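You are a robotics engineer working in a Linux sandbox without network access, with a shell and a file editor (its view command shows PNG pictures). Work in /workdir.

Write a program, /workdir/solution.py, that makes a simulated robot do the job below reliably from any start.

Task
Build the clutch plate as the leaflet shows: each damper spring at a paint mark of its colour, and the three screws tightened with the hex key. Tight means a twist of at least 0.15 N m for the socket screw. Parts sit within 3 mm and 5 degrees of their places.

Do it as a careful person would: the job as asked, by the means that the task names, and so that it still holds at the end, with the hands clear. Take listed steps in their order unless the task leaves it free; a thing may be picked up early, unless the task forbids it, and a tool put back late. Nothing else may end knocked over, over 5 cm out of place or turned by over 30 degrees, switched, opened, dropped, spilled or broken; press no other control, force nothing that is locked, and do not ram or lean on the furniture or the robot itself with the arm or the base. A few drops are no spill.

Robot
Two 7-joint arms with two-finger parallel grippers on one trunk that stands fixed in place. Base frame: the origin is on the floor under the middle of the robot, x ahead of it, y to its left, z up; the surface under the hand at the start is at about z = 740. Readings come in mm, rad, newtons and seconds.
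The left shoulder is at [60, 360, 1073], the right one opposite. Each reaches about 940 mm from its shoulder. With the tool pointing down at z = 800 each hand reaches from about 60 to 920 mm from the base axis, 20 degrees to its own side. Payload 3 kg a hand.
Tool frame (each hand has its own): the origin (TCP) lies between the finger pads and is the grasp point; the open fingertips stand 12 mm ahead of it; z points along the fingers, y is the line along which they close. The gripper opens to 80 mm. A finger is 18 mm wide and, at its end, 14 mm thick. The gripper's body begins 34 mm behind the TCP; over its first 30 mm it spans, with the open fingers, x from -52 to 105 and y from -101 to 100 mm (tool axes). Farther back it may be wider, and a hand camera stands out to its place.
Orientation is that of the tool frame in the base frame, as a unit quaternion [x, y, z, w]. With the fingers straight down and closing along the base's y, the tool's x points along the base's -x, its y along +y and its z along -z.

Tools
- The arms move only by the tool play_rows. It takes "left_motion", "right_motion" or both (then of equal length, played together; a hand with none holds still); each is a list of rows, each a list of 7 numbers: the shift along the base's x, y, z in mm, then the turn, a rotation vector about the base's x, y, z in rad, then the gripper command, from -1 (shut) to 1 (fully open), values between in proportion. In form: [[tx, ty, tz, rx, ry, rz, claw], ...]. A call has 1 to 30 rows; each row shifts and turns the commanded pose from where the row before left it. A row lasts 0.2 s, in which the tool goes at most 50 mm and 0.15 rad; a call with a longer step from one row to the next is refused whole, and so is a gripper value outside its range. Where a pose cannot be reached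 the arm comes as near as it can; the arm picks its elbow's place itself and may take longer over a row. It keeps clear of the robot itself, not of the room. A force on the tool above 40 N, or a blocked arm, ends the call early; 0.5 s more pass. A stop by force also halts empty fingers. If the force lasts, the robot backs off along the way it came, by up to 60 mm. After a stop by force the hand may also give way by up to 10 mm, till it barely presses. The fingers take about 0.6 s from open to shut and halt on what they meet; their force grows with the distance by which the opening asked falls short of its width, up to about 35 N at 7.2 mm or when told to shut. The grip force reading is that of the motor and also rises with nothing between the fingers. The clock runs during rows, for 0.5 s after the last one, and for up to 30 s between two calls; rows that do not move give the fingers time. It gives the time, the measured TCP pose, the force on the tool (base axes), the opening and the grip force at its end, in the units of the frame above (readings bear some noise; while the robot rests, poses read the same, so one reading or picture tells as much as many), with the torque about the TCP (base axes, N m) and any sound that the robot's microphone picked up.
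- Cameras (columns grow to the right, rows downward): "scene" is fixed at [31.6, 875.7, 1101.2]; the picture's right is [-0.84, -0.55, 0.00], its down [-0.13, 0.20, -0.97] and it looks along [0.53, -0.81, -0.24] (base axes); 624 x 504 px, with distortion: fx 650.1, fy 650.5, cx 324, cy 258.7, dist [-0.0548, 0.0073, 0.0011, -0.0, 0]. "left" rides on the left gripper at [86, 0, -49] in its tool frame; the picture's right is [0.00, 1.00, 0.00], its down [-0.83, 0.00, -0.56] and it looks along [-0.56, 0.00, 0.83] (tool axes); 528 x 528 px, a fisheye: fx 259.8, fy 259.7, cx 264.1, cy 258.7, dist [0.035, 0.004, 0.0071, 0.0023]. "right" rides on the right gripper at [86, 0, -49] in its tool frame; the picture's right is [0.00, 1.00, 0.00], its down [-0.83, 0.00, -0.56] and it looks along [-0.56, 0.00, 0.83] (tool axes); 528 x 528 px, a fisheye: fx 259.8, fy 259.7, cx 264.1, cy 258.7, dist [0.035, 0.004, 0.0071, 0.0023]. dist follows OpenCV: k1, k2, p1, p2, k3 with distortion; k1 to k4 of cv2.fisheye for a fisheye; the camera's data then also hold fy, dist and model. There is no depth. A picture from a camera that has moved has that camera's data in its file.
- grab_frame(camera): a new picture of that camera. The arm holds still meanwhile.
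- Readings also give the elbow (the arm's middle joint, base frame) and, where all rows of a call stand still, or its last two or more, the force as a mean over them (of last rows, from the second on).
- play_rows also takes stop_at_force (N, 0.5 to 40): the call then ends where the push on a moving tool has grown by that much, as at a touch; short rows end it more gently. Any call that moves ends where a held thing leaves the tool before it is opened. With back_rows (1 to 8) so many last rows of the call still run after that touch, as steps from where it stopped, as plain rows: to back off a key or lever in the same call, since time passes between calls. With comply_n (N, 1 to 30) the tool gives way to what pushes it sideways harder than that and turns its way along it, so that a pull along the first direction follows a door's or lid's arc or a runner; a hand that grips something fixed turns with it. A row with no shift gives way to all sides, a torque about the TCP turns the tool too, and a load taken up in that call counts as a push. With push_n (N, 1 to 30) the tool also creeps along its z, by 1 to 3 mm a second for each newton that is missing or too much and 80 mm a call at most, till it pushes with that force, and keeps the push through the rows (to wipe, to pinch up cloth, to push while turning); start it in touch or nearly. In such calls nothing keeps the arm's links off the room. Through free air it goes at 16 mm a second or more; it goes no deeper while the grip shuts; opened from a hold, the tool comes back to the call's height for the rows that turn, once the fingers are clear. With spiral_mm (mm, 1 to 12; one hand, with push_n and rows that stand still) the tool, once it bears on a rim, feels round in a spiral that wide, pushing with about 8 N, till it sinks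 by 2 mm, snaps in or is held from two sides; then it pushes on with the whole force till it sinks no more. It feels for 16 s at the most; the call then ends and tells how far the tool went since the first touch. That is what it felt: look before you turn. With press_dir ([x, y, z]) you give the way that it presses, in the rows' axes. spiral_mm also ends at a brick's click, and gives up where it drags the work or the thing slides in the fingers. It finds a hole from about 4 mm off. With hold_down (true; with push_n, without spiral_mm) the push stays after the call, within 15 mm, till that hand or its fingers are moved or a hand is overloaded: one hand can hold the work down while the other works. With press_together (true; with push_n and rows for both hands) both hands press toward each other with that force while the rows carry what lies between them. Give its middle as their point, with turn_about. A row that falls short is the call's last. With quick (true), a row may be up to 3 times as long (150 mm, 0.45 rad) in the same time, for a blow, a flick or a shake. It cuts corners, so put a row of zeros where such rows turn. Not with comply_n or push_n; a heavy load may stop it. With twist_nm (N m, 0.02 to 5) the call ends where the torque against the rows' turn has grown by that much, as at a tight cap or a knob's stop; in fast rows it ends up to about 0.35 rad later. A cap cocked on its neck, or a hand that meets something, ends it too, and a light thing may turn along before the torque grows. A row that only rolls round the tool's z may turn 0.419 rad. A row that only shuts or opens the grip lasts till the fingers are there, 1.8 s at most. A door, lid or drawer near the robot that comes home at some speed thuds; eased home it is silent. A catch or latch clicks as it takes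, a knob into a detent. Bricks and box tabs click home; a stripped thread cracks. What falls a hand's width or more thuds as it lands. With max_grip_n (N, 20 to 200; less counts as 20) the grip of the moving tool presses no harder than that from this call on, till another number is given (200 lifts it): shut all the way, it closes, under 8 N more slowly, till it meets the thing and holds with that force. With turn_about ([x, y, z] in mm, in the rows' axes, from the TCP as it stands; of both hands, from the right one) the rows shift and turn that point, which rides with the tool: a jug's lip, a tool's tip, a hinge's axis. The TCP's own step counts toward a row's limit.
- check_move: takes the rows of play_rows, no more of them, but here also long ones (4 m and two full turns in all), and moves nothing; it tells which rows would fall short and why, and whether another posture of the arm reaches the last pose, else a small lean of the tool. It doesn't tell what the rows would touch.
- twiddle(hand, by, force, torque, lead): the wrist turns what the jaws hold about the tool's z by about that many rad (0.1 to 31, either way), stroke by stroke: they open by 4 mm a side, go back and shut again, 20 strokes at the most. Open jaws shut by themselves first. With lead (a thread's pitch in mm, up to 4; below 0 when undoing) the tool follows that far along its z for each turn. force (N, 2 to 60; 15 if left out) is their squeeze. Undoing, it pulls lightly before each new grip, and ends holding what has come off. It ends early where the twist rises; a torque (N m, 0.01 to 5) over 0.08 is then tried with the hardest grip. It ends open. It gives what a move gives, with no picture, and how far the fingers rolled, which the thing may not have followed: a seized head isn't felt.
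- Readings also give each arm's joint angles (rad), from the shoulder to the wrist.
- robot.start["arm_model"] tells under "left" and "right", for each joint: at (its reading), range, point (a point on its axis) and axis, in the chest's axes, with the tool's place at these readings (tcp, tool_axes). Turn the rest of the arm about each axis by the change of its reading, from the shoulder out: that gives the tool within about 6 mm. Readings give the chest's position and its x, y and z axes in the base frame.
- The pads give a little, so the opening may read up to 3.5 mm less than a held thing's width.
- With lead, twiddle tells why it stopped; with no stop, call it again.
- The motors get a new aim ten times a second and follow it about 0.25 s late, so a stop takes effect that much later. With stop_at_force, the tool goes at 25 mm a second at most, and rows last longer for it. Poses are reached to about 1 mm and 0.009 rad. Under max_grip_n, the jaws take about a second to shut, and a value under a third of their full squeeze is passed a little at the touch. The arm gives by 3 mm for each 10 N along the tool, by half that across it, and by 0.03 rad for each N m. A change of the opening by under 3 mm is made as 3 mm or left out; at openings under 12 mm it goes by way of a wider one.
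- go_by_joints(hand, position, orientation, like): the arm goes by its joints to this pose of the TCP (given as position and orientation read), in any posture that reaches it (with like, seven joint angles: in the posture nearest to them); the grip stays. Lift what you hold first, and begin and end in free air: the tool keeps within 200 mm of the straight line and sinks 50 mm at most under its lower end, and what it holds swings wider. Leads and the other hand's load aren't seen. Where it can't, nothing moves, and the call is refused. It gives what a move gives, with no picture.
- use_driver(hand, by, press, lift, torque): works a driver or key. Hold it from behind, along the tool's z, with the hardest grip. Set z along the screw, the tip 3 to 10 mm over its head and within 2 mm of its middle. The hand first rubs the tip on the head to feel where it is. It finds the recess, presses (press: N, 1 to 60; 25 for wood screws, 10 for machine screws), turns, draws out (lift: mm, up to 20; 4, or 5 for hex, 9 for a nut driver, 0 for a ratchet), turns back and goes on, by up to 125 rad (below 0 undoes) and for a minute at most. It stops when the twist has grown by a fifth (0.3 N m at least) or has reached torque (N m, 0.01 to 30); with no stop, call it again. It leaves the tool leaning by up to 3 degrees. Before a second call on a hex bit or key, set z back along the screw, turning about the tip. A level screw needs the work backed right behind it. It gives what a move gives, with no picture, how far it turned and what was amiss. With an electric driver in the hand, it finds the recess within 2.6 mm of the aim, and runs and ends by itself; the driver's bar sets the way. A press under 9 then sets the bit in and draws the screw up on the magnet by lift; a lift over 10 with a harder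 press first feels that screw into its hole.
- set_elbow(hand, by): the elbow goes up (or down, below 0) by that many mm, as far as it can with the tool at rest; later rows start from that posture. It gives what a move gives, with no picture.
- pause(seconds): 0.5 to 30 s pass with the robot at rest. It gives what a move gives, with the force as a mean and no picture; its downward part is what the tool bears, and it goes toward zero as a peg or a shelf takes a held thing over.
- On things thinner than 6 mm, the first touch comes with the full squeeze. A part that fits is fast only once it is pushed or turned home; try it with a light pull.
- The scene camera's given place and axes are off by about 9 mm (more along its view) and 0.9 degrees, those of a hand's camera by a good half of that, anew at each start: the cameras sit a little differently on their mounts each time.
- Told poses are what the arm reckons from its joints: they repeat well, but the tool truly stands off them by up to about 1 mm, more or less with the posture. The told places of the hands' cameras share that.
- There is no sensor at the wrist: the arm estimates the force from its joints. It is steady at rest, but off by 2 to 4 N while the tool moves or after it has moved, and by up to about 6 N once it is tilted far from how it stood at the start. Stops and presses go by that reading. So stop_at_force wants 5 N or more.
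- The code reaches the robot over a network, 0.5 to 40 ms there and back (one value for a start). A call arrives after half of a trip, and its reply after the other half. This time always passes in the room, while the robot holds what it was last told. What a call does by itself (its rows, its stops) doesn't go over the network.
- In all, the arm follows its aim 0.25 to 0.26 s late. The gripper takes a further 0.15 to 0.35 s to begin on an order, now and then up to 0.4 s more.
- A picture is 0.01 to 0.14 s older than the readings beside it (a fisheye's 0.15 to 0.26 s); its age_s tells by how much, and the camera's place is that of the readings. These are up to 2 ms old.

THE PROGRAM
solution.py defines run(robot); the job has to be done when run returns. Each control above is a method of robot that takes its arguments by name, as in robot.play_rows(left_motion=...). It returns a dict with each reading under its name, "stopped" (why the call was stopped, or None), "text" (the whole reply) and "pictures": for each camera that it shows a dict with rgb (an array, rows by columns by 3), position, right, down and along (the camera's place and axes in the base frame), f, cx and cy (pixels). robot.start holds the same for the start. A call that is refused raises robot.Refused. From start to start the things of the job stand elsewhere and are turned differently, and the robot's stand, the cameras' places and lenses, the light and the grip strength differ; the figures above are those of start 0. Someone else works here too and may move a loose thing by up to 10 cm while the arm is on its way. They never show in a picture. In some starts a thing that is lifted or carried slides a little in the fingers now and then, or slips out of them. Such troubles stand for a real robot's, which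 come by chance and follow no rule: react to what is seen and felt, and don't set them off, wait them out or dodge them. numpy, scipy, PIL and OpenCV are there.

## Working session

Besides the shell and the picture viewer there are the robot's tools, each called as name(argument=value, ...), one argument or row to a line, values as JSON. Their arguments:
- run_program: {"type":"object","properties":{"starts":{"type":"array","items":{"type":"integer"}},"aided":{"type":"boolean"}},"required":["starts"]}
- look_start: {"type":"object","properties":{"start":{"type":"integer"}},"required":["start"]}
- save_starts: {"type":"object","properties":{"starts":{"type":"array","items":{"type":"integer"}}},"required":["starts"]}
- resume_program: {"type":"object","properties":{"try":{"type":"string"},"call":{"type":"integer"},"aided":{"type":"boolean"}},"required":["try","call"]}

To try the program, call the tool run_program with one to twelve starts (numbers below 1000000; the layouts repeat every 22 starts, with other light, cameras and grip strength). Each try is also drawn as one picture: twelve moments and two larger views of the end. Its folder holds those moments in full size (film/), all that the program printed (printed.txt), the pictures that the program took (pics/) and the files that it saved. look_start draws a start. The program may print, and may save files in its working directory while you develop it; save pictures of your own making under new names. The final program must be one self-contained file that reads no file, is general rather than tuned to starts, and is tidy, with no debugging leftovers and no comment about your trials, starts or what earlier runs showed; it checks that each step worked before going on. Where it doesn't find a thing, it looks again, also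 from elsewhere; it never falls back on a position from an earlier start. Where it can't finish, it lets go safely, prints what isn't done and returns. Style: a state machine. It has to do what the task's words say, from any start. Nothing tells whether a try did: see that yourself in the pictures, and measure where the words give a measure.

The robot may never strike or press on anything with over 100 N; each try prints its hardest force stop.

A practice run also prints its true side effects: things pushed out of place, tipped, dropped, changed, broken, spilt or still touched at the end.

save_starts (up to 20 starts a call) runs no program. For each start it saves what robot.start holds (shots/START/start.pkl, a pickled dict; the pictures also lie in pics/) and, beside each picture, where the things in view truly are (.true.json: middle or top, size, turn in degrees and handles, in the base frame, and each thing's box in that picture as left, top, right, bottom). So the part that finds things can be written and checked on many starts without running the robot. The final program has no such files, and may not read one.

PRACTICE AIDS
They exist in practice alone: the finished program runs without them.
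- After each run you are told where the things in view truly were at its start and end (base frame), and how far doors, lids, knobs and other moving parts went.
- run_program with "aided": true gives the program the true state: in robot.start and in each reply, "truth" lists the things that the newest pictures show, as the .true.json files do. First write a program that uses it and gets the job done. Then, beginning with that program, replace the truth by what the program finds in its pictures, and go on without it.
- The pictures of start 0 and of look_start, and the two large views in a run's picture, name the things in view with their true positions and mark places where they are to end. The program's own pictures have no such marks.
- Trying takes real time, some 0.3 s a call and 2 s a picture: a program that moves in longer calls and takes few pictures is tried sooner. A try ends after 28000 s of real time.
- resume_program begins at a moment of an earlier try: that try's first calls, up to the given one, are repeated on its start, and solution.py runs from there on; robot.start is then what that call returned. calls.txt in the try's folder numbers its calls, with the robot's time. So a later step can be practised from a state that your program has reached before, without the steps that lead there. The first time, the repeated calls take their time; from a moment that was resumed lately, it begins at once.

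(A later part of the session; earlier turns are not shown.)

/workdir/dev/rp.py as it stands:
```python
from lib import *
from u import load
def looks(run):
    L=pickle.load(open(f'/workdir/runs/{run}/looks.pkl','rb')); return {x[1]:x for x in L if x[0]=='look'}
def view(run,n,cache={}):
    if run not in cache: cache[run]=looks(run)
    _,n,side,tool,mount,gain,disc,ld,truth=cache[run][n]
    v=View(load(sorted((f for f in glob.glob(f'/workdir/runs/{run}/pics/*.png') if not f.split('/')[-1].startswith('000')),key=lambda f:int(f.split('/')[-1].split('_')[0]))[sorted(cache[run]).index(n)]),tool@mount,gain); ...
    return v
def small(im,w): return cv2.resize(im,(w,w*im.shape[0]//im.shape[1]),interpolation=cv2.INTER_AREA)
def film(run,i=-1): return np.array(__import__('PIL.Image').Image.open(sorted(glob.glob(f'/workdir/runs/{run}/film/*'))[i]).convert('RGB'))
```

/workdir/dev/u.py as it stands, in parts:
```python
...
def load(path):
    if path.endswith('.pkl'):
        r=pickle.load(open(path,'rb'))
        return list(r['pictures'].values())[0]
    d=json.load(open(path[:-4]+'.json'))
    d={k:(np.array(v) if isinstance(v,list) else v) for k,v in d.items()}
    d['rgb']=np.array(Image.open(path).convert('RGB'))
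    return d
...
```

```bash
cd /workdir; cat src/d_parts.py src/e_room.py; cat dev/z_debug.py; cat dev/hook_exp.txt; cat dev/ex.py; cat dev/lv.py; cat dev/kv.py; cat dev/mk.sh
```

```text
# ---------------------------------------------------------------- the parts and the leaflet's steps

COVER_LEVEL, FACING_LEVEL, DISC_LEVEL, BOARD_LEVEL, TABLE_LEVEL = 794.8, 780.3, 778.3, 752.3, 740.3
DISC_RADIUS = 140
SPARE_PLACES = [(x, side * y) for x in (-18, 35, 90) for y in (210, 290) for side in (-1, 1)]
KEY_STAND = (-144, -350)
LEAD = 1.25

# rest: height of the origin over what the part lies on. alike: turns that leave the part the same.
# entry: lift from which it is lowered onto its seat. drop: least lift at which it is let go.
# leeway: how early it may touch down on its seat, having slid in the jaws.
# pat: the jaws' opening for a pat on the seated part, and the height of its top there over the origin.
# tolerance: how far any point of the seated part may lie from its place.
Kind = namedtuple('Kind', 'name shape side rest holds alike entry drop leeway pat tolerance', defaults=[None, 3.2])
# A way to hold a part: the hand's pose in the part's frame, and the jaws before and in the grip, give or take.
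# plunge: how much deeper the fingertips go if nothing stops them.
Hold = namedtuple('Hold', 'cost pose opening width give plunge', defaults=[2.5, 0])
Part = namedtuple('Part', 'kind pose hold', defaults=[None])


def spins(count, axis=Z):
    return np.array([frame(turn=angle * axis) for angle in round_the_clock(count)])


def ring(name, thickness, tint):
    holds = [Hold(cost + 8 * abs(pitch), hand_pose((gap - thickness) * Z, 0, pitch) @ frame(-12 * Z), 68, 57.1, plunge=1.8)
             for cost, gap in ((0, 0.4), (3, 1.4)) for pitch in (0, 0.1, -0.1, 0.2, -0.2)]
    shape = Ring([circle(29.3), circle(-21.8)], thickness, tint, None)
    return Kind(name, shape, 'right', thickness, holds, spins(36), 30, 3, 2.5, (48, 0))


def spring(name, tint):
    """Taken by its ends, a spring lies centred in the jaws; its sides are the second choice."""
    holds = [Hold(cost + abs(offset) / 2, hand_pose((0, offset, height), np.pi / 2), opening, 34.5)
             for cost, height, opening in ((0, 15, 48), (4, 16.5, 42)) for offset in (0, -3, 3, -6, 6, -8, 8)]
    holds += [Hold(cost + abs(offset) / 6, hand_pose((offset, 0, height)), opening, 18.5)
              for cost, height, opening in ((5, 9, 30), (9, 15.5, 25)) for offset in (0, -6, 6)]
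    alike = np.vstack([spins(2) @ frame(turn=roll * X) for roll in (0, -0.12, 0.12, -0.24, 0.24)])
    return Kind(name, Painted(34, 19.4, tint), 'left', 10, holds, alike, 18, 5.5, 2.5, (0, 9.7))


def boss_holds(height, width):
    return [Hold(0, hand_pose(height * Z, yaw), width + 14, width) for yaw in np.arange(4) * np.pi / 6]


def screw_holds():
    """By the head, at these angles to the screw."""
    return [Hold(cost, frame(6 * X, np.radians(angle - 90) * Y) @ frame((offset, 0, -depth)), 22, 12.2)
            for angle in (0, 10, -10, 20, -20, 32, 45, 56, 63, 69, 74)
            for cost, offset, depth in ((0, 0, 7), (0.3, 0, 9.3), (2, 3, 9.3), (2, -3, 9.3), (3, 5.5, 9.3), (3, -5.5, 9.3))]


def pinches(screw, pitch):
    """Rough holds from above that take a screw anyhow as it lies, good enough to carry it to a free place."""
    hull, head, holds = carry(screw, SCREW.shape.hull), carry(screw, 6 * X), []
    for yaw in round_the_clock(36):
        closing = heading(yaw + np.pi / 2)
        across = (hull - head) @ closing
        tips = np.r_[head[:2], hull[:, 2].min() + 1.8] + closing * (across.min() + across.max()) / 2
        skew = abs(np.sin(2 * (yaw - bearing(screw[:3, 0])))) * length(screw[:2, 0])
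        pose = inverse(screw) @ hand_pose(tips, yaw, pitch)
        for offset in (0, 2.5, -2.5, 5, -5, 7, -7):
            lift = max(0, 9 * abs(pitch) - offset * pitch)
            holds.append(Hold(6 + offset ** 2 / 12 + skew + lift, pose @ frame((offset, 0, -12 - lift)), 28, 14, 9.5))
    return holds


def key_holds():
    slants = [0 * Z, *[slant * way for slant in (0.17, 0.28, 0.38) for way in heading(round_the_clock(8))]]
    return [Hold(4 * length(slant), hand_pose(0 * Z, 0, *slant[:2]), 34, 15.2) for slant in slants]


WASHER = ring('friction washer', 3, RED)
BLUE_RING = ring('preload ring', 2, BLUE)
RED_SPRING, YELLOW_SPRING = spring('red spring', RED), spring('yellow spring', YELLOW)
HUB = Kind('hub', Plate(hub_rims(), 6, STEEL, 3, (21.5, 26)), 'left', 6, boss_holds(17, 43), spins(3), 48, 0, 8.5, (50, 0))
COVER = Kind('cover', Plate(cover_rims(), 2.5, STEEL, 3, (26, 11.5)), 'right', 2.5, boss_holds(13.5, 51.9),
             spins(3), 34, 0, 8.5, (58, 0))
SCREW = Kind('screw', Screw((-9.7, 2, 3.8), *SCREW_HEAD.sections), 'right', 10, screw_holds(), spins(36, X), 11, 0, 2.5)
KEY = Kind('hex key', Key(), 'right', KEY_LENGTH, key_holds(), spins(2), 55, 0, 12, tolerance=14)
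KEY_IN_STAND = frame((*KEY_STAND, BOARD_LEVEL + KEY_LENGTH - DISC_LEVEL), np.pi / 2 * Z)


def leaflet(colours):
    """The parts in their order with their seats; colours tells which spring each paint mark asks for."""
    springs = [Part(kind, frame(WINDOW_RADIUS * heading(angle) + 6 * Z, (angle + np.pi / 2) * Z))
               for kind in (RED_SPRING, YELLOW_SPRING) for angle, mark in zip(SIXTHS, colours) if mark is kind]
    screws = [Part(SCREW, frame(POST_RADIUS * heading(angle) + 22 * Z) @ UPRIGHT) for angle in THIRDS]
    return [Part(WASHER, frame(3 * Z)), Part(HUB, frame(9 * Z)), *springs, Part(WASHER, frame(12 * Z)),
            Part(BLUE_RING, frame(14 * Z)), Part(COVER, frame(16.5 * Z)), *screws, Part(KEY, KEY_IN_STAND)]


def resting(kind, place, turn, level):
    """The pose in which a part, so turned, just touches a surface."""
    return frame((*place[:2], level - carry(turn, kind.shape.hull)[:, 2].min())) @ turn


def stands():
    """Poses of a screw that stands on its tip on the disc's facing."""
    return [(6, resting(SCREW, 118 * heading(angle), UPRIGHT, FACING_LEVEL - DISC_LEVEL))
            for angle in np.radians(np.arange(90, 271, 15))]


def beds(kind):
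    """Poses in which a part can be laid on the board. A screw is best left with its head towards the robot."""
    rises = (0, 0.27, 0.6, -0.45, -0.65) if kind is SCREW else (0,)
    return [(14 + abs(yaw) + 5 * abs(rise), resting(kind, place, attitude(np.pi + yaw, rise), BOARD_LEVEL - DISC_LEVEL))
            for place in SPARE_PLACES for yaw in (0, -0.8, 0.8, -1.6, 1.6) for rise in rises]


# ---------------------------------------------------------------- room to move

BOARD = ((-174, -392), (152, 392))
TABLE_EDGE, WALL = -221, -615
PEGS = [(-74, y) for y in (-190, -265, -340)]
CUPS = [(-142, y) for y in (-180, -228, -276)]
FIXTURES = [((0, 0), DISC_RADIUS, DISC_LEVEL), ((0, 0), 15, 824), (KEY_STAND, 11, 785),
            *[(117.5 * way[:2], 22.5, FACING_LEVEL) for way in heading(round_the_clock(48))],
            *[(POST_RADIUS * heading(angle)[:2], 7, 791.8) for angle in THIRDS],
            *[(peg, 24, 760.3) for peg in PEGS], *[(peg, 17, 767) for peg in PEGS], *[(cup, 10, 765) for cup in CUPS]]


@lru_cache(maxsize=None)
def hand_points(opening):
    """Points that fill the hand, from boxes in the tool frame: (x from, to, y from, to, z from, to, spacing)."""
    gap = opening / 2
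    boxes = [(-half, half, *sorted([side * gap, side * (gap + thick)]), *span, 3)
             for side in (-1, 1) for half, thick, span in ((9, 14, (-8, 12)), (11, 28, (-34, -8)))]
    boxes += [(-23, 23, -103, 103, -60, -33, 9), (-29, 29, -103, 103, -98, -60, 9), (-33, 33, -105, 105, -150, -98, 11),
              (-54, -28, -27, 27, -92, -50, 9), (28, 80, -9, 9, -108, -68, 9), (76, 116, -16, 16, -92, -52, 9),
              (-46, 46, -46, 46, -260, -105, 13)]
    clouds = []
    for x0, x1, y0, y1, z0, z1, spacing in boxes:
        ticks = [np.linspace(a, b, int((b - a) / step) + 2) for a, b, step in
                 ((x0, x1, spacing), (y0, y1, spacing), (z0, z1, 2 * spacing))]
        clouds.append(np.stack(np.meshgrid(*ticks), -1).reshape(-1, 3))
    return np.vstack(clouds)


def hand_with(load, opening):
    """The hand and its load as points in the tool frame."""
    points = hand_points(round(opening))
    return np.vstack([points, carry(load.pose, load.kind.shape.hull)]) if load else points


class Room:
    """The heights of all that stands on the table, on a grid of 1 mm round the disc."""

    CORNER, SIZE = np.array([-450, -800]), (1000, 1600)

    def __init__(self, disc):
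        self.disc = disc
        self.built, self.loose = [Part(KEY, disc @ KEY_IN_STAND)], []

    def at(self, place, level):
        """A place on the board in the base frame."""
        return np.r_[carry(self.disc, np.r_[place, 0])[:2], level]

    def holes(self):
        """The poses of a screw that stands in a cup or, not yet turned, in a post."""
        places = [self.at(cup, 763.3) for cup in CUPS] + [self.at(POST_RADIUS * heading(a)[:2], 800.3) for a in THIRDS]
        return [frame(place) @ UPRIGHT for place in places]

    def others(self, pose):
        """The loose parts but for the one at this pose."""
        return [part for part in self.loose if apart(part.pose, pose) > 9]

    def cells(self, points):
        cells = carry(inverse(self.disc), points)[..., :2] - self.CORNER
        return np.clip(cells.round().astype(int), 0, np.array(self.SIZE) - 1)

    def heights(self, margin=0, parts=()):
        """The map with the fixtures, the built and the given parts, all widened by the margin."""
        heights = np.full(self.SIZE, TABLE_LEVEL, np.float32)
        (x0, y0), (x1, y1) = np.array(BOARD) + [[-margin], [margin]] - self.CORNER
        heights[x0:x1, y0:y1] = BOARD_LEVEL
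        xs, ys = (np.arange(size) + corner for size, corner in zip(self.SIZE, self.CORNER))
        heights[:, np.abs(ys + 40) < 290 + margin] += np.clip(3 * (xs - 165 + margin), 0, 265)[:, None]
        heights[:, ys < WALL + 10 + margin] = 3000
        blocks = [circle(radius, self.at(place, top))[:, :3] for place, radius, top in FIXTURES]
        blocks += [carry(part.pose, block) for part in (*self.built, *parts) for block in part.kind.shape.blocks]
        for block in sorted(blocks, key=lambda block: block[:, 2].max()):
            outline = cv2.convexHull(self.cells(block)[:, ::-1].astype(np.int32))
            cv2.fillConvexPoly(heights, outline, block[:, 2].max())
            cv2.polylines(heights, [outline], True, block[:, 2].max(), max(1, 2 * margin))
        return heights

    def maps(self, parts=(), margins=(8, 4, 2, 1)):
        """Maps with ever smaller margins, each with a cost for the crowding."""
        return [(self.heights(margin, parts), 4 / margin ** 1.5) for margin in margins]

    def under(self, heights, points):
        cells = self.cells(points)
        return heights[cells[..., 0], cells[..., 1]]

    def headroom(self, heights, points):
        return (points[..., 2] - self.under(heights, points)).min(-1)

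    def ground(self, point):
        """The point at the level on which things lie around it."""
        return np.r_[point[:2], np.median(self.under(self.heights(), point + 100 * heading(round_the_clock(24))))]

    def settled(self, part, eye):
        """The part moved along the line of sight to where it rests on what lies under it."""
        heights, pose = self.heights(), part.pose
        for _ in range(2):
            level = np.percentile(self.under(heights, carry(pose, part.kind.shape.hull)), 70)
            pose = along_sight(pose, eye, level + part.kind.rest)
        return Part(part.kind, pose)

    def surfaces(self, part):
        """The levels on which the lowest point of a part may lie."""
        radius = length(part.kind.shape.hull[:, :2]).max() + 6
        around = np.vstack([place_of(part.pose) + r * heading(round_the_clock(24)) for r in (0, radius / 2, radius)])
        levels, counts = np.unique(self.under(self.heights(), around), return_counts=True)
        return levels[counts > 2]

    def seated(self, part):
        """The part moved onto the surface that it all but touches, if there is one."""
        gaps = self.surfaces(part) - carry(part.pose, part.kind.shape.hull)[:, 2].min()
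        gap = min(gaps, key=abs, default=np.inf)
        return Part(part.kind, shifted(part.pose, gap * Z)) if abs(gap) < 2.5 else part

    def way_out(self, part):
        """The shift that draws a part out from under the disc's rim."""
        points = carry(inverse(self.disc) @ part.pose, part.kind.shape.hull)
        depth = DISC_RADIUS + 5 - length(points[points[:, 2] < -9, :2]).min(initial=np.inf)
        return max(depth, 0) * unit((place_of(part.pose) - place_of(self.disc)) * (1, 1, 0))


def along_sight(pose, eye, level):
    sight = place_of(pose) - eye
    return shifted(pose, sight * (level - pose[2, 3]) / sight[2])




# ======== dev only
import pickle, time, traceback, os
np.set_printoptions(precision=1, suppress=True, linewidth=250)
_D = dict(t=0.0, calls=0, looks=[], log=None, job=None, truth=None, n=0)
def _log(*a):
    if _D['log'] is None: _D['log'] = open('log.txt', 'a')
    print(f"{_D['calls']:4d} {_D['t']:6.1f}", *a, file=_D['log'], flush=True)
def _name(shape):
    for k, v in globals().items():
        if v is shape and k.isupper(): return k
        if isinstance(v, Kind) and v.shape is shape: return v.name
    return 'shape'
class _Robot:
    def __init__(s, r): s.r = r; s.start = r.start; s.Refused = r.Refused
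    def __getattr__(s, n):
        f = getattr(s.r, n)
        def g(**k):
            _D['calls'] += 1
            try: r = f(**k)
            except s.Refused as e: _log('REFUSED', n, e); raise
            _D['t'] = r.get('clock', _D['t']); _D['reply'] = r if 'clock' in r else _D.get('reply')
            if 'truth' in r and n == 'grab_frame': _D['truth'] = r['truth']
            extra = [l for l in r['text'].split('\n') if not l.startswith(('left_', 'right_', 'chest', 'clock', 'stopped', 'left joints', 'right joints', 'stops so far')) and n != 'grab_frame']
            if r.get('stopped') or extra: _log('   !', n, str(r.get('stopped'))[:90], str(extra)[:300])
            return r
        return g
_fit = fit
def fit(views, shape, pose, play, *a, **k):
    p, q = _fit(views, shape, pose, play, *a, **k); d = inverse(pose) @ p
    if a and a[0] == (6, 3): return p, q
    _log('   fit', _name(shape), [getattr(v, 'n', -1) for v in views], f'q={q:.2f}', place_of(p), 'd', place_of(p) - place_of(pose), 'deg', np.degrees(rotation_of(d)))
    _D['looks'].append(('fit', _name(shape), [getattr(v, 'n', -1) for v in views], pose, p, q))
    return p, q
_spot = spot
def spot(view, shape, *a, **k):
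    r = _spot(view, shape, *a, **k); _log('   spot', _name(shape), [(round(float(s), 2), place_of(p)[:2].round().tolist()) for s, p in r[:6]]); return r
_dark = dark_spots
def dark_spots(view, *a):
    r = _dark(view, *a); _log('   dark', [(round(float(s), 2), place_of(p)[:2].round().tolist()) for s, p in r[:7]]); return r
_mi = Missed.__init__
def _missed(s, *a): _mi(s, *a); _log('  MISSED', *a)
Missed.__init__ = _missed
def _wrap(cls, name, after):
    f = getattr(cls, name)
    def g(self, *a, **k):
        r = f(self, *a, **k); after(self, r, *a, **k); return r
    setattr(cls, name, g)
def _looked(arm, v):
    v.n = _D['calls']; _D['looks'].append(('look', v.n, arm.side, arm.pose, arm.mount, arm.gain, arm.disc, arm.load and (arm.load.kind.name, arm.load.pose), _D['truth']))
    tr = ''
    if arm.load and _D['truth']:
        T = [t for t in _D['truth'] if t['name'].split()[-1] == arm.load.kind.name.split()[-1]]
        if T:
            t = min(T, key=lambda t: length(t['centre'] - place_of(arm.pose))); tr = f"truth-load {t['centre'] - place_of(arm.pose @ arm.load.pose)} y{t['yaw']} t{t['tilt']}"
    _log('  look', arm.side, place_of(arm.pose), 'w', arm.width, tr)
_wrap(Arm, 'look', _looked)
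_wrap(Arm, 'travel', lambda a, r, p, *x, **k: _log('  travel', a.side, place_of(p), 'yaw', round(np.degrees(bearing(-p[:3, 0]))), 'tilt', round(np.degrees(np.arccos(-p[2, 2] * 0.999999))), a.joints))
_wrap(Arm, 'feel', lambda a, r, p, *x, **k: _log('  feel', place_of(p), 'off', place_of(a.pose) - place_of(p), 'F', _D['reply'][a.side + '_ft_force'], 'w', a.width))
_wrap(Arm, 'grip', lambda a, r, w: _log('  grip', a.side, round(w, 1), '->', a.width))
_wrap(Arm, 'turn', lambda a, r, ang, *x, **k: _log('  turn', round(ang, 2), 'off', place_of(a.pose) - place_of(a.goal), 'z', a.pose[2, 3], 'F', _D['reply'][a.side + '_ft_force'], 'M', _D['reply'][a.side + '_moment'], 'w', a.width, 'q7', round(a.joints[6], 2), r))
_wrap(Job, 'pat', lambda j, r, *a: _log('  pat', round(r, 1)))
_wrap(Job, 'wind', lambda j, r, *a, **k: _log('  wind', r, 'depth %.1f' % (key_on(j.socket, j.arm.load)[2, 3] - j.arm.pose[2, 3]), 'stroke %.1f' % j.stroke))
def _screws():
    return [(t['centre'], t['yaw'], t['tilt']) for t in (_D['truth'] or []) if t['name'] in ('socket screw', 'long hex key') and t['centre'][2] > 785]
_wrap(Job, 'check_load', lambda j, r, v: j.arm.load.kind is KEY and _log('  key', 'tip in tool', carry(j.arm.load.pose, -KEY_LENGTH * Z), _screws()))
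_wrap(Job, 'take_aim', lambda j, r, p: _log('  aim', p.kind.name, place_of(p.pose), 'axis', np.degrees([bearing(p.pose[:3, 0]), np.arcsin(p.pose[2, 0] * .99999)]), 'cost %.1f' % r.cost, 'hold', ([h is r.hold for h in p.kind.holds] + [True]).index(True), round(r.hold.cost, 1), 'slant', round(np.degrees(slant_of(r.pose))), 'truth', [(t['centre'], t['tilt']) for t in (_D['truth'] or []) if t['name'].split()[-1] == p.kind.name.split()[-1] and length(t['centre'] - place_of(p.pose)) < 25]))
def _dump():
    j = _D['job']
    pickle.dump(_D['looks'], open('looks.pkl', 'wb'))
def _state(j):
    P = lambda L: [(p.kind.name, p.pose, p.hold and tuple(p.hold)) for p in L]
    return dict(room=j.room and (j.room.disc, P(j.room.built), P(j.room.loose)), todo=P(j.todo), step=[s is j.step for s in j.todo], parked=set(j.parked), side=j.arm and j.arm.side,
                arms={s: (a.mount, a.gain, a.disc, a.opening, a.goal, a.load and P([a.load])) for s, a in j.arms.items()},
                extra={k: __import__("copy").copy(v) for k, v in vars(j).items() if k not in ('robot', 'room', 'todo', 'parked', 'arm', 'arms', 'target', 'views', 'step') and not callable(v)})
def _restore(j, d):
    K = {v.name: v for v in globals().values() if isinstance(v, Kind)}; P = lambda L: [Part(K[n], p, w and Hold(*w)) for n, p, w in L]
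    j.room = Room(d['room'][0]); j.room.built, j.room.loose = P(d['room'][1]), P(d['room'][2]); j.todo = P(d['todo']); j.parked = d['parked']; j.arm = j.arms[d['side']]
    vars(j).update(d['extra']); j.step = next((s for s, f in zip(j.todo, d['step']) if f), None)
    for s, a in j.arms.items():
        a.mount, a.gain, a.disc, a.opening, a.goal, l = d['arms'][s]; a.load = l and P(l)[0]; a.room = j.room
def run(robot):
    t0 = time.time(); states = {}; trouble_count = []
    robot = _Robot(robot)
    if RESUME:
        d = pickle.load(open(f'/workdir/runs/{RESUME[0]}/states.pkl', 'rb')); now = robot.start; robot.start = d['start']
        job = Job(robot); _restore(job, d[RESUME[1]]); state = getattr(job, d[RESUME[1]]['state']); _D['calls'] = RESUME[1]
        for a in job.arms.values(): a.note(now if 'clock' in now else d[RESUME[1]]['reply'])
    else:
        job = Job(robot); state = job.find_disc
    states['start'] = {k: v for k, v in robot.start.items()}
    _D['job'] = job
    try:
        while state:
            state = HOOK(job, state)
            if not state: break
            _log('STATE', state.__name__, job.todo[0].kind.name if job.todo else '', len(job.todo))
            states[_D['calls']] = dict(_state(job), state=state.__name__, reply={k: v for k, v in (_D.get('reply') or {}).items() if k != 'pictures'})
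            try: state = state()
            except (Trouble, robot.Refused) as trouble:
                _log('TROUBLE', trouble); trouble_count.append(f"{_D['calls']}:{str(trouble)[:50]}"); job.setbacks += 1; state = job.recover if job.setbacks < PATIENCE else job.give_up
            _dump(); pickle.dump(states, open('states.pkl', 'wb'))
    except Exception:
        _log(traceback.format_exc()); print('CRASH', traceback.format_exc()[-300:])
    _dump(); print(f"t={_D['t']:.0f} real={time.time() - t0:.0f}", trouble_count[:6])
RESUME = None
def HOOK(job, state): return state
LEFT_FOR_KEY = 3.6
PATIENCE = 6
def experiment(job):
    arm, screw = job.arm, job.arm.disc @ job.untightened[0]
    rng = np.random.default_rng(int(arm.mount[0, 3] * 1e5)); rec = []
    tip = lambda: carry(arm.pose @ arm.load.pose, -KEY_LENGTH * Z)
    F = lambda: np.array(_D['reply'][arm.side + '_ft_force'])
    plan = [(s, r) for s in 'ABCDEF' for r in (0, 0.9, 1.8)] * 2
    plan = [plan[i] for i in rng.permutation(len(plan))]; sign = -1
    for n, (S, r) in enumerate(plan):
        T = [t for t in _D['truth'] if t['name'] == 'socket screw' and t['centre'][2] > 785]
        z = T[0]['centre'][2] if T else 796
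        sign = 1 if z >= 798 else -1 if z <= 795 else -sign
        start, stroke = arm.stroke(key_on(screw, arm.load), job.room.heights(4))
        yaw = bearing((start @ arm.load.pose)[:3, 0]) - (max(stroke - 3, 0) if sign > 0 else min(2.8, stroke)) + rng.uniform(-.15, .15)
        view = job.gauge_key(job.touch_beside(screw, yaw))
        T = [(t['centre'], t['yaw']) for t in _D['truth'] if t['name'] == 'socket screw' and t['centre'][2] > 785]
        seen = fit([view], SCREW_HEAD, screw, SIDEWAYS, (4, 3, 2))[0]
        rim = key_on(shifted(seen, 5.3 * heading(rng.uniform(0, 7))), arm.load, yaw)
        arm.glide(raised(arm.goal, rim[2, 3] + 4)); arm.glide(shifted(rim, 4 * Z)); arm.feel(shifted(rim, -4 * Z), 5, 1.5)
        top = tip()[2]; arm.lift(4)
        screw = shifted(screw, (top - 10 - screw[2, 3]) * Z)
        seen = fit([view], SCREW_HEAD, screw, SIDEWAYS, (4, 3, 2))[0]
        off = r * heading(rng.uniform(0, 7)); socket = shifted(seen, off); axis = place_of(socket)
        pose = key_on(socket, arm.load, yaw); ref = place_of(seen) + 10 * Z
        arm.glide(shifted(pose, 3 * Z)); e = dict(S=S, r=r, off=off, sign=sign, truth=T, top=top, seen=ref, yaw=yaw, load=arm.load.pose, steps=[('hover', tip() - ref, F())])
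        note = lambda k: e['steps'].append((k, tip() - ref, F(), _D['t'], _D['reply']['text'][-400:] if k == 'spiral' else arm.stopped))
        arm.feel(shifted(pose, -6 * Z), 5, 1.5); note('feel')
        if S == 'E' and tip()[2] > top - 3:
            arm.follow([arm.goal] * 3, push_n=8, press_dir=[0, 0, -1], spiral_mm=2.5); arm.goal = arm.pose; axis = tip(); note('spiral')
        if S == 'F' and tip()[2] > top - 3:
            arm.follow([arm.goal] * 6, push_n=12, press_dir=[0, 0, -1]); note('press')
        for phase in range(2):
            if tip()[2] < top - 3.3: break
            push, wob = dict(A=(3, 0), B=(8, 0), C=(3, 1.2), D=(6, 1.2), E=(3, 0), F=(3, 0))[S]
            k = 18 if wob else 13; w = wob * (1 + .5 * phase)
            poses = [shifted(spun(arm.goal, -sign * 1.3 * i / k, axis), w * min(1, i / 2, (k - i) / 2) * heading(i * .75 + phase)) for i in range(1, k + 1)]
            arm.follow(poses, push_n=push, press_dir=[0, 0, -1], twist_nm=0.3); note('twist')
        if tip()[2] > top - 4:
            arm.feel(shifted(arm.goal, (top - tip()[2] - 5) * Z), 6, 1.5); note('again')
        arm.turn(-0.12 * sign, axis); arm.glide(raised(arm.goal, pose[2, 3] + 9), 5)
        rec.append(e); pickle.dump(rec, open('exp.pkl', 'wb'))
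    job.untightened = []
    arm.note(arm.robot.set_elbow(hand=arm.side, by=-40)); _log('elbow', arm.elbow, arm.joints)
    arm.note(arm.robot.set_elbow(hand=arm.side, by=100)); _log('elbow', arm.elbow, arm.joints)
    return job.place
def HOOK(job, state):
    if state.__name__ == 'next_step' and len(job.todo) == 15:
        k = int(round(job.room.disc[0, 3] / 50)) % 3
        job.todo = [job.todo[10], job.todo[11 + k], job.todo[14]]
    if state.__name__ == 'find' and job.todo[0].kind is SCREW and not job.setbacks:
        job.room.loose = [Part(SCREW, p) for p in job.room.holes()[:3]]
    if state.__name__ == 'aim_key':
        if getattr(job, 'tried', 0): job.untightened = []; return job.place
        job.tried = 1
        def exp(): return experiment(job)
        return exp
    return state
import pickle,glob,sys,numpy as np
np.set_printoptions(precision=1,suppress=True,linewidth=200)
R=[]
for f in sorted(glob.glob(f'/workdir/runs/{sys.argv[1]}*/exp.pkl')):
    r=pickle.load(open(f,'rb')); print(f.split('/')[-2][9:],len(r),end='; ')
    for e in r: e['run']=f.split('/')[-2][9:]; R.append(e)
print()
for S in sorted({e['S'] for e in R}):
    for r in sorted({e['r'] for e in R}):
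        out=[]
        for e in R:
            if e['S']==S and e['r']==r:
                d=[-s[1][2] for s in e['steps'][1:]]; k=[s[0][0] for s in e['steps'][1:]]
                ok=next((i for i,x in enumerate(d) if x>3),None)
                out.append(k[ok]+str(ok) if ok is not None else '-%.1f'%max(d))
        print(S,r,'%d/%d'%(sum(o[0]!='-' for o in out),len(out)),' '.join(out))
import sys,re
run,a,b=sys.argv[1],int(sys.argv[2]),int(sys.argv[3]); skip=sys.argv[4].split(',') if len(sys.argv)>4 else []
import glob
run=glob.glob(f'/workdir/runs/{run}*')[0] if '_' in run else None
L=[l for l in open(run+'/log.txt').read().split('\n') if re.match(r' *\d+ +[\d.]+ ',l) and a<=int(l[:5])<=b]
out=[]
for i,l in enumerate(L):
    if any(s in l for s in skip) or re.search(r'(spot .*|dark) \[\]',l) or 'force on the tool changed' in l: continue
    m=re.search(r'fit (.*?) (\[.*?\])',l)
    if m and i+1<len(L) and m.group(0) in L[i+1]: continue
    n=l[:5].strip(); l=re.sub(r' +',' ',l[12:]).strip().replace('[ ','[').replace(' ]',']').replace('. ',' ').replace('.]',']').replace('-0 ','0 ').replace('-0]','0]')
    l=re.sub(r'(travel .* tilt \d+) \[.*',r'\1',l).replace('; the commanded pose is now the','').replace(' []','')
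    if l.startswith('look') and 'truth' not in l: continue
    out.append(n+' '+l[:170])
print('\n'.join(out))
import sys,re,glob
run=glob.glob(f'/workdir/runs/{sys.argv[1]}*')[0]; out=[]; cur=''
for l in open(run+'/log.txt'):
    b=l[12:].strip()
    if b.startswith('STATE aim_key'): out.append(cur); cur=l[:12].split()[0]+' '+l[:12].split()[1]
    elif b.startswith('STATE') and cur and 'drive' not in b: out.append(cur); cur=''
    if not cur: continue
    if b.startswith('key tip'):
        m=re.findall(r'\], (-?[\d.]+), (\d+)\)',b); cur+=' tip'+re.sub(' +',' ',b[b.index('['):b.index(']')+1])+''.join(f' {float(a):.0f}/{t}' for a,t in m)
    if b.startswith('fit KEY'): cur+=' '+re.search(r'q=[\d.]+',b).group(0)
    if b.startswith('feel'): cur+=' f'+re.search(r'off \[.*?(-?[\d.]+) *\]',b).group(1)
    if b.startswith('turn 0.05'): cur+=' (%s %s)'%(re.search(r'M \[.*, (.*?)\]',b).group(1),re.search(r' w ([\d.]+)',b).group(1))
    if 'torque grew' in b: cur+=' STOP'
    if b.startswith(('wind','TROUBLE')): cur+=' '+b.replace('stroke ','s').replace('depth ','d').replace('wind ','').replace('False','F').replace('True','TIGHT')
print('\n'.join(x for x in out+[cur] if x))
#!/bin/bash
# mk.sh [extra python]
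cd /workdir; cat src/[a-z]_*.py dev/z_debug.py > solution.py; echo "$1" >> solution.py; python3 -c "import solution"
```

```bash
cd /workdir; ls runs | tail -30; cat dev/st.py
```

```text
020_start66
020_start67
020_start68
020_start72
020_start79
020_start80
021_start102
021_start104
021_start107
021_start109
021_start88
021_start89
021_start90
021_start91
021_start94
021_start96
021_start97
021_start99
022_start110
022_start111
022_start112
022_start113
022_start114
022_start116
022_start118
022_start119
022_start121
022_start123
022_start124
022_start126
from rp import *
def job_at(run,call):
    d=pickle.load(open(f'/workdir/runs/{run}/states.pkl','rb'))
    class R: start=d['start']; Refused=KeyError
    j=Job(R); s=d[max(k for k in d if k!='start' and k<=call)]
    K={v.name:v for v in list(globals().values()) if isinstance(v,Kind)}; P=lambda L:[Part(K[n],p,w and Hold(*w)) for n,p,w in L]
    j.room=Room(s['room'][0]); j.room.built,j.room.loose=P(s['room'][1]),P(s['room'][2]); j.todo=P(s['todo']); j.parked=s['parked']; j.arm=j.arms[s['side']]
    vars(j).update(s['extra'])
    for k,a in j.arms.items():
        a.mount,a.gain,a.disc,a.opening,a.goal,l=s['arms'][k]; a.load=l and P(l)[0]; a.room=j.room; a.note(s['reply'])
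    return j
def crop(v,point,half,size=400,parts=()):
    c=v.project(np.array(point,float)); im=np.clip(v.lens['rgb'],0,255).astype(np.uint8); k=size/(2*half)
    M=np.array([[k,0,size/2-k*c[0]],[0,k,size/2-k*c[1]]]); o=cv2.warpAffine(im,M,(size,size),flags=cv2.INTER_CUBIC)
    for shape,pose in parts:
        pts,_=shape.outline(carry(inverse(pose),v.eye))
        for p in v.project(carry(pose,pts)): cv2.circle(o,tuple((k*(p-c)+size/2).round().astype(int)),1,(0,255,0),-1)
    return o
def show(ims,cols=3,name='a'):
    ims=list(ims); ims+=[0*ims[0]]*(-len(ims)%cols)
    __import__('PIL.Image').Image.fromarray(np.vstack([np.hstack(ims[i:i+cols]) for i in range(0,len(ims),cols)])).save(f'/workdir/v/{name}.png')
```

```bash
cd /workdir; for r in 110 111 112 113 114 116 118 119 121 123 124 126; do echo == $r; grep -E "TROUBLE|MISSED|elbow|REFUSED" runs/022_start$r/log.txt | cut -c1-200 | head -8; done; python3 dev/lv.py 022_start110 0 9999 "fit,spot" | grep -B14 -m1 TROUBLE
```

```text
== 110
  62   80.0   MISSED the screw is not where it was seen
 690  930.1 TROUBLE the right arm did not get to its place
== 111
 340  479.1   MISSED the right arm has no free way
 340  479.1 TROUBLE the right arm has no free way
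 342  481.9 TROUBLE the hex key cannot be put in as it is held
 344  484.7 TROUBLE the hex key cannot be put in as it is held
 346  487.4 TROUBLE the hex key cannot be put in as it is held
 348  490.1 TROUBLE the hex key cannot be put in as it is held
 350  492.8 TROUBLE the hex key cannot be put in as it is held
 353  502.3   MISSED the right arm has no free way
== 112
 165  261.6   MISSED the right arm has no free way
 165  261.6 TROUBLE the right arm has no free way
== 113
 141  154.4 TROUBLE the screw does not go in
 188  222.7   MISSED the screw is not where it was seen
 200  236.0   MISSED the screw cannot be grasped there
 955 1278.2 elbow [ 276.  -307.1 1311.9] [-0.1  0.6  1.1  2.  -0.7  1.1  1.4]
 956 1279.8    ! set_elbow None ['right hand out of reach, approached as far as the arm can: row 1']
 956 1279.8 elbow [ 200.1 -248.2 1345.9] [ 0.5  0.3  0.4  2.  -0.3  1.   1.1]
== 114
 271  365.8 TROUBLE the right arm did not get to its place
== 116
  36   43.2   MISSED the cover is not where it was seen
  36   43.2 TROUBLE the cover is not where it was seen
  41   51.7   MISSED the cover is not where it was seen
  42   55.2   MISSED the left camera cannot be brought there
  84  109.4   MISSED the screw is not where it was seen
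 320  428.8 TROUBLE the right arm did not get to its place
== 118
  63   87.0   MISSED the screw is not where it was seen
 816 1153.6    ! set_elbow None ['head pan, tilt: [0.047, 0.941]']
 816 1153.6 elbow [ 268. -344. 1324.] [-0.3  0.6  1.2  2.2 -0.9  1.   0.7]
 817 1155.0    ! set_elbow None ['right hand out of reach, approached as far as the arm can: row 1', 'head pan, tilt: [0.047, 0.941]']
 817 1155.0 elbow [ 199.9 -286.8 1358.8] [ 0.1  0.3  0.7  2.2 -0.6  0.8  0.5]
 830 1172.7 TROUBLE the hex key does not sit rightly
 835 1178.2   MISSED the hex key is not where it was seen
 854 1198.9 TROUBLE no hex key is within reach
== 119
  65   92.7   MISSED the screw is not where it was seen
 169  249.5   MISSED the right arm has no free way
 169  249.5 TROUBLE the right arm has no free way
 172  252.4 REFUSED go_by_joints it found no way there; nothing moved
 174  257.5 REFUSED go_by_joints it found no way there; nothing moved
== 121
  64   87.8   MISSED the screw is not where it was seen
 231  330.5 TROUBLE the right arm did not get to its place
== 123
  62   84.2   MISSED the screw is not where it was seen
  65   86.7   MISSED the screw is not where it was seen
 170  234.1   MISSED the right arm has no free way
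 170  234.1 TROUBLE the right arm has no free way
== 124
 347  468.9 TROUBLE the right arm did not get to its place
== 126
 230  325.0 TROUBLE the right arm did not get to its place
660 feel [597.3 22.8 890.7] off [0.6 0.2 9.7] F [0.4, 0.5, 1.4] w 14.7
663 look right [596.9 22.7 904.3] w 14.7 truth-load [0.1 -0.1 -49.4] y15.0 t1
663 key tip in tool [-2.7 18.3 104.2] [([582.0, 10.0, 796.0], 7.0, 0), ([597.0, 22.0, 857.0], 15.0, 1)]
666 feel [586.7 9.2 907.5] off [-0.4 -0.2 4.2] F [-1.3, 0.0, 2.3] w 14.7
669 feel [581.6 10.8 905.7] off [0.1 -0.2 5.8] F [-0.6, 0.0, 0.5] w 14.7
672 turn 0.12 off [-0.3 0.6 0] z 907.1 F [0.5, 1.8, 1.8] M [0.01, -0.23, 0.04] w 14.7 q7 -1.88 True
676 travel right [596.7 22.4 922.7] yaw 90 tilt 10
678 feel [596.7 22.4 890.7] off [-0.4 0 9.7] F [1.1, -1.1, 2.1] w 14.7
681 look right [596.4 22.5 904.2] w 14.7 truth-load [-1 -0.3 -49.4] y90.0 t1
681 key tip in tool [-2.1 19.1 104.1] [([582.0, 10.0, 796.0], 62.0, 0), ([596.0, 22.0, 857.0], 90.0, 1)]
684 feel [583.8 15 907.7] off [0 0.4 4.3] F [0.3, 0.6, 2.2] w 14.7
687 feel [581.3 9.3 906] off [-0.1 0.1 5.8] F [-1.2, 0.3, 2.4] w 14.7
688 ! play_rows None ['the right tool went since the first touch: [-0.5, -0.8, -4.9]']
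689 turn -0.12 off [0.2 0.1 0] z 907.0 F [1.0, -0.6, 8.3] M [0.06, -0.08, -0.01] w 14.7 q7 -0.74 True
690 TROUBLE the right arm did not get to its place
```

```bash
cd /workdir; for r in 114 116 121; do echo == $r; python3 dev/lv.py 022_start$r 0 9999 "fit,spot" | grep -B7 -m1 "did not get"; done; tail -5 runs/022_start110/calls.txt | cut -c1-300
```

```text
== 114
256 travel right [429.4 89.7 927.6] yaw 90 tilt 11
258 feel [429.4 89.7 895.6] off [0 0.7 9.5] F [-0.1, 2.2, -0.4] w 14.6
261 look right [428.9 89.5 908.7] w 14.6 truth-load [-1 -1.4 -50.4] y90.0 t2
261 key tip in tool [-0.6 22.4 108] [([427.0, 70.0, 796.0], -124.0, 0), ([428.0, 88.0, 856.0], 90.0, 2)]
264 feel [432.3 70.7 911.7] off [-0.1 -0.5 4.5] F [1.0, 1.3, -1.4] w 14.6
267 feel [425.4 69.1 910.2] off [0.3 0.3 6.1] F [2.0, 1.3, -2.8] w 14.6
270 turn -0.12 off [1 1.3 0] z 911.3 F [1.8, 0.2, 7.9] M [-0.09, 0.16, -0.04] w 14.6 q7 1.72 True
271 TROUBLE the right arm did not get to its place
== 116
306 travel right [747.5 -127.3 922.9] yaw 6 tilt 2
308 feel [747.5 -127.3 890.9] off [-0.7 -0.9 10.1] F [0.2, 0.0, 2.4] w 14.4
311 look right [747.5 -127.8 905.1] w 14.4 truth-load [-0.2 -0.1 -49.8] y6.0 t1
311 key tip in tool [-3 -1.1 106.2] [([732.0, -140.0, 796.0], -77.0, 0), ([747.0, -128.0, 857.0], 6.0, 1)]
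314 feel [734.7 -144.2 908.1] off [0.2 -0.1 4.2] F [-0.9, 0.7, 0.9] w 14.4
317 feel [732.1 -139.5 906.3] off [0.1 0.1 4.6] F [-0.4, -0.2, 1.8] w 14.4
319 turn 0.12 off [0.1 0.2 0] z 907.3 F [-0.2, -0.2, 11.6] M [-0.06, 0.13, -0.03] w 14.4 q7 0.35 True
320 TROUBLE the right arm did not get to its place
== 121
217 travel right [613.9 87.4 925] yaw 108 tilt 0
219 feel [613.9 87.4 893] off [0.3 0.6 10.3] F [-0.3, 2.1, 0.4] w 14.8
222 look right [613.2 87 907] w 14.8 truth-load [-0.1 -0.2 -49.5] y-72.0 t0
222 key tip in tool [-1 -0.2 108.5] [([632.0, 81.0, 796.0], -60.0, 0), ([613.0, 87.0, 857.0], -72.0, 0)]
225 feel [630 85.7 910.5] off [-0.5 -0.6 3.9] F [0.2, 1.1, 0.1] w 14.8
228 feel [631.8 80.8 908.4] off [0.3 0.7 4.9] F [-0.2, 0.4, 0.4] w 14.8
230 turn -0.12 off [0.2 0.1 0] z 909.2 F [-0.2, 0.5, 7.5] M [-0.11, 0.0, -0.15] w 14.8 q7 -0.03 True
231 TROUBLE the right arm did not get to its place
700 946.2 s play_rows
701 947.7 s go_by_joints
702 948.7 s pause
703 948.8 s grab_frame
704 951.2 s go_by_joints
```

```bash
cd /workdir; cat > dev/t68.py <<'E'
import pickle,numpy as np
np.set_printoptions(precision=1,suppress=True,linewidth=200)
for r,c in ((110,690),(114,271),(116,320),(121,231),(124,347),(126,230)):
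    d=pickle.load(open(f'/workdir/runs/022_start{r}/states.pkl','rb'))
    s=d[c]; print(r,s['state'],'goal',s['arms']['right'][4][:3,3],'pose',s['reply']['right_position'],s['reply']['right_ft_force'],s['reply']['stopped'])
    print(s['reply']['text'][-200:])
    ks=sorted(k for k in d if k!='start' and k>c); s=d[ks[0]]; print('   next',ks[0],s['state'],'goal',s['arms']['right'][4][:3,3],'pose',s['reply']['right_position'])
E
python3 dev/t68.py; grep -n "" runs/022_start116/log.txt | grep -A12 " 316 " | cut -c1-220 | head -30
```

```text
110 recover goal [581.2   8.9 921. ] pose [579.7, 7.8, 916.3] [-0.4, 0.2, -2.2] None
ight_elbow: [248.1, -281.1, 1328.1]
right joints allow a turn about the tool's z of: [3.665, -3.142]
chest position: [-0.2, 0.1, 1073.0]
chest axes: [[1.0, 0.0, 0.0], [0.0, 1.0, 0.0], [0.0, 0.0, 1.0]]
   next 692 place goal [581.2   8.9 951. ] pose [579.4, 8.0, 946.0]
114 recover goal [425.6  68.6 925.2] pose [425.3, 69.0, 920.0] [0.4, 1.1, -2.6] None
ight_elbow: [177.2, -220.0, 1343.9]
right joints allow a turn about the tool's z of: [0.349, -5.934]
chest position: [0.2, -0.0, 1072.9]
chest axes: [[1.0, 0.0, 0.0], [0.0, 1.0, 0.0], [0.0, 0.0, 1.0]]
   next 273 place goal [425.6  68.6 955.2] pose [425.4, 69.1, 950.8]
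116 recover goal [ 732.2 -139.5  921.3] pose [731.5, -139.8, 915.3] [-2.0, 0.6, -0.5] None
lbow: [311.9, -292.1, 1270.2]
right joints allow a turn about the tool's z of: [1.92, -4.363]
chest position: [0.1, -0.2, 1072.9]
chest axes: [[1.0, 0.0, -0.0001], [0.0, 1.0, 0.0], [0.0001, 0.0, 1.0]]
   next 322 place goal [ 732.2 -139.5  951.3] pose [731.8, -139.6, 945.5]
121 recover goal [632.3  80.9 923.4] pose [631.7, 80.3, 918.2] [0.0, 1.0, -2.8] None
bow: [274.1, -200.9, 1262.0]
right joints allow a turn about the tool's z of: [2.269, -4.014]
chest position: [0.1, -0.1, 1073.2]
chest axes: [[1.0, 0.0, -0.0001], [0.0, 1.0, 0.0], [0.0001, 0.0, 1.0]]
   next 233 place goal [632.3  80.9 953.4] pose [632.2, 80.3, 948.4]
124 recover goal [582.7 -89.3 920.7] pose [583.0, -88.8, 914.9] [-1.2, -1.2, -1.4] None
bow: [230.0, -304.9, 1347.0]
right joints allow a turn about the tool's z of: [2.967, -3.316]
chest position: [-0.0, 0.0, 1073.0]
chest axes: [[1.0, 0.0, -0.0001], [0.0, 1.0, 0.0], [0.0001, 0.0, 1.0]]
   next 349 place goal [582.7 -89.3 950.7] pose [583.3, -89.6, 944.4]
126 recover goal [580.6 -44.5 940. ] pose [579.4, -46.3, 935.5] [1.0, 0.5, -1.0] None
lbow: [234.2, -286.9, 1339.9]
right joints allow a turn about the tool's z of: [3.316, -3.142]
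chest position: [0.1, 0.2, 1072.8]
chest axes: [[1.0, 0.0, -0.0001], [0.0, 1.0, 0.0], [0.0001, 0.0, 1.0]]
   next 232 place goal [580.6 -44.5 970. ] pose [579.4, -45.7, 965.8]
```

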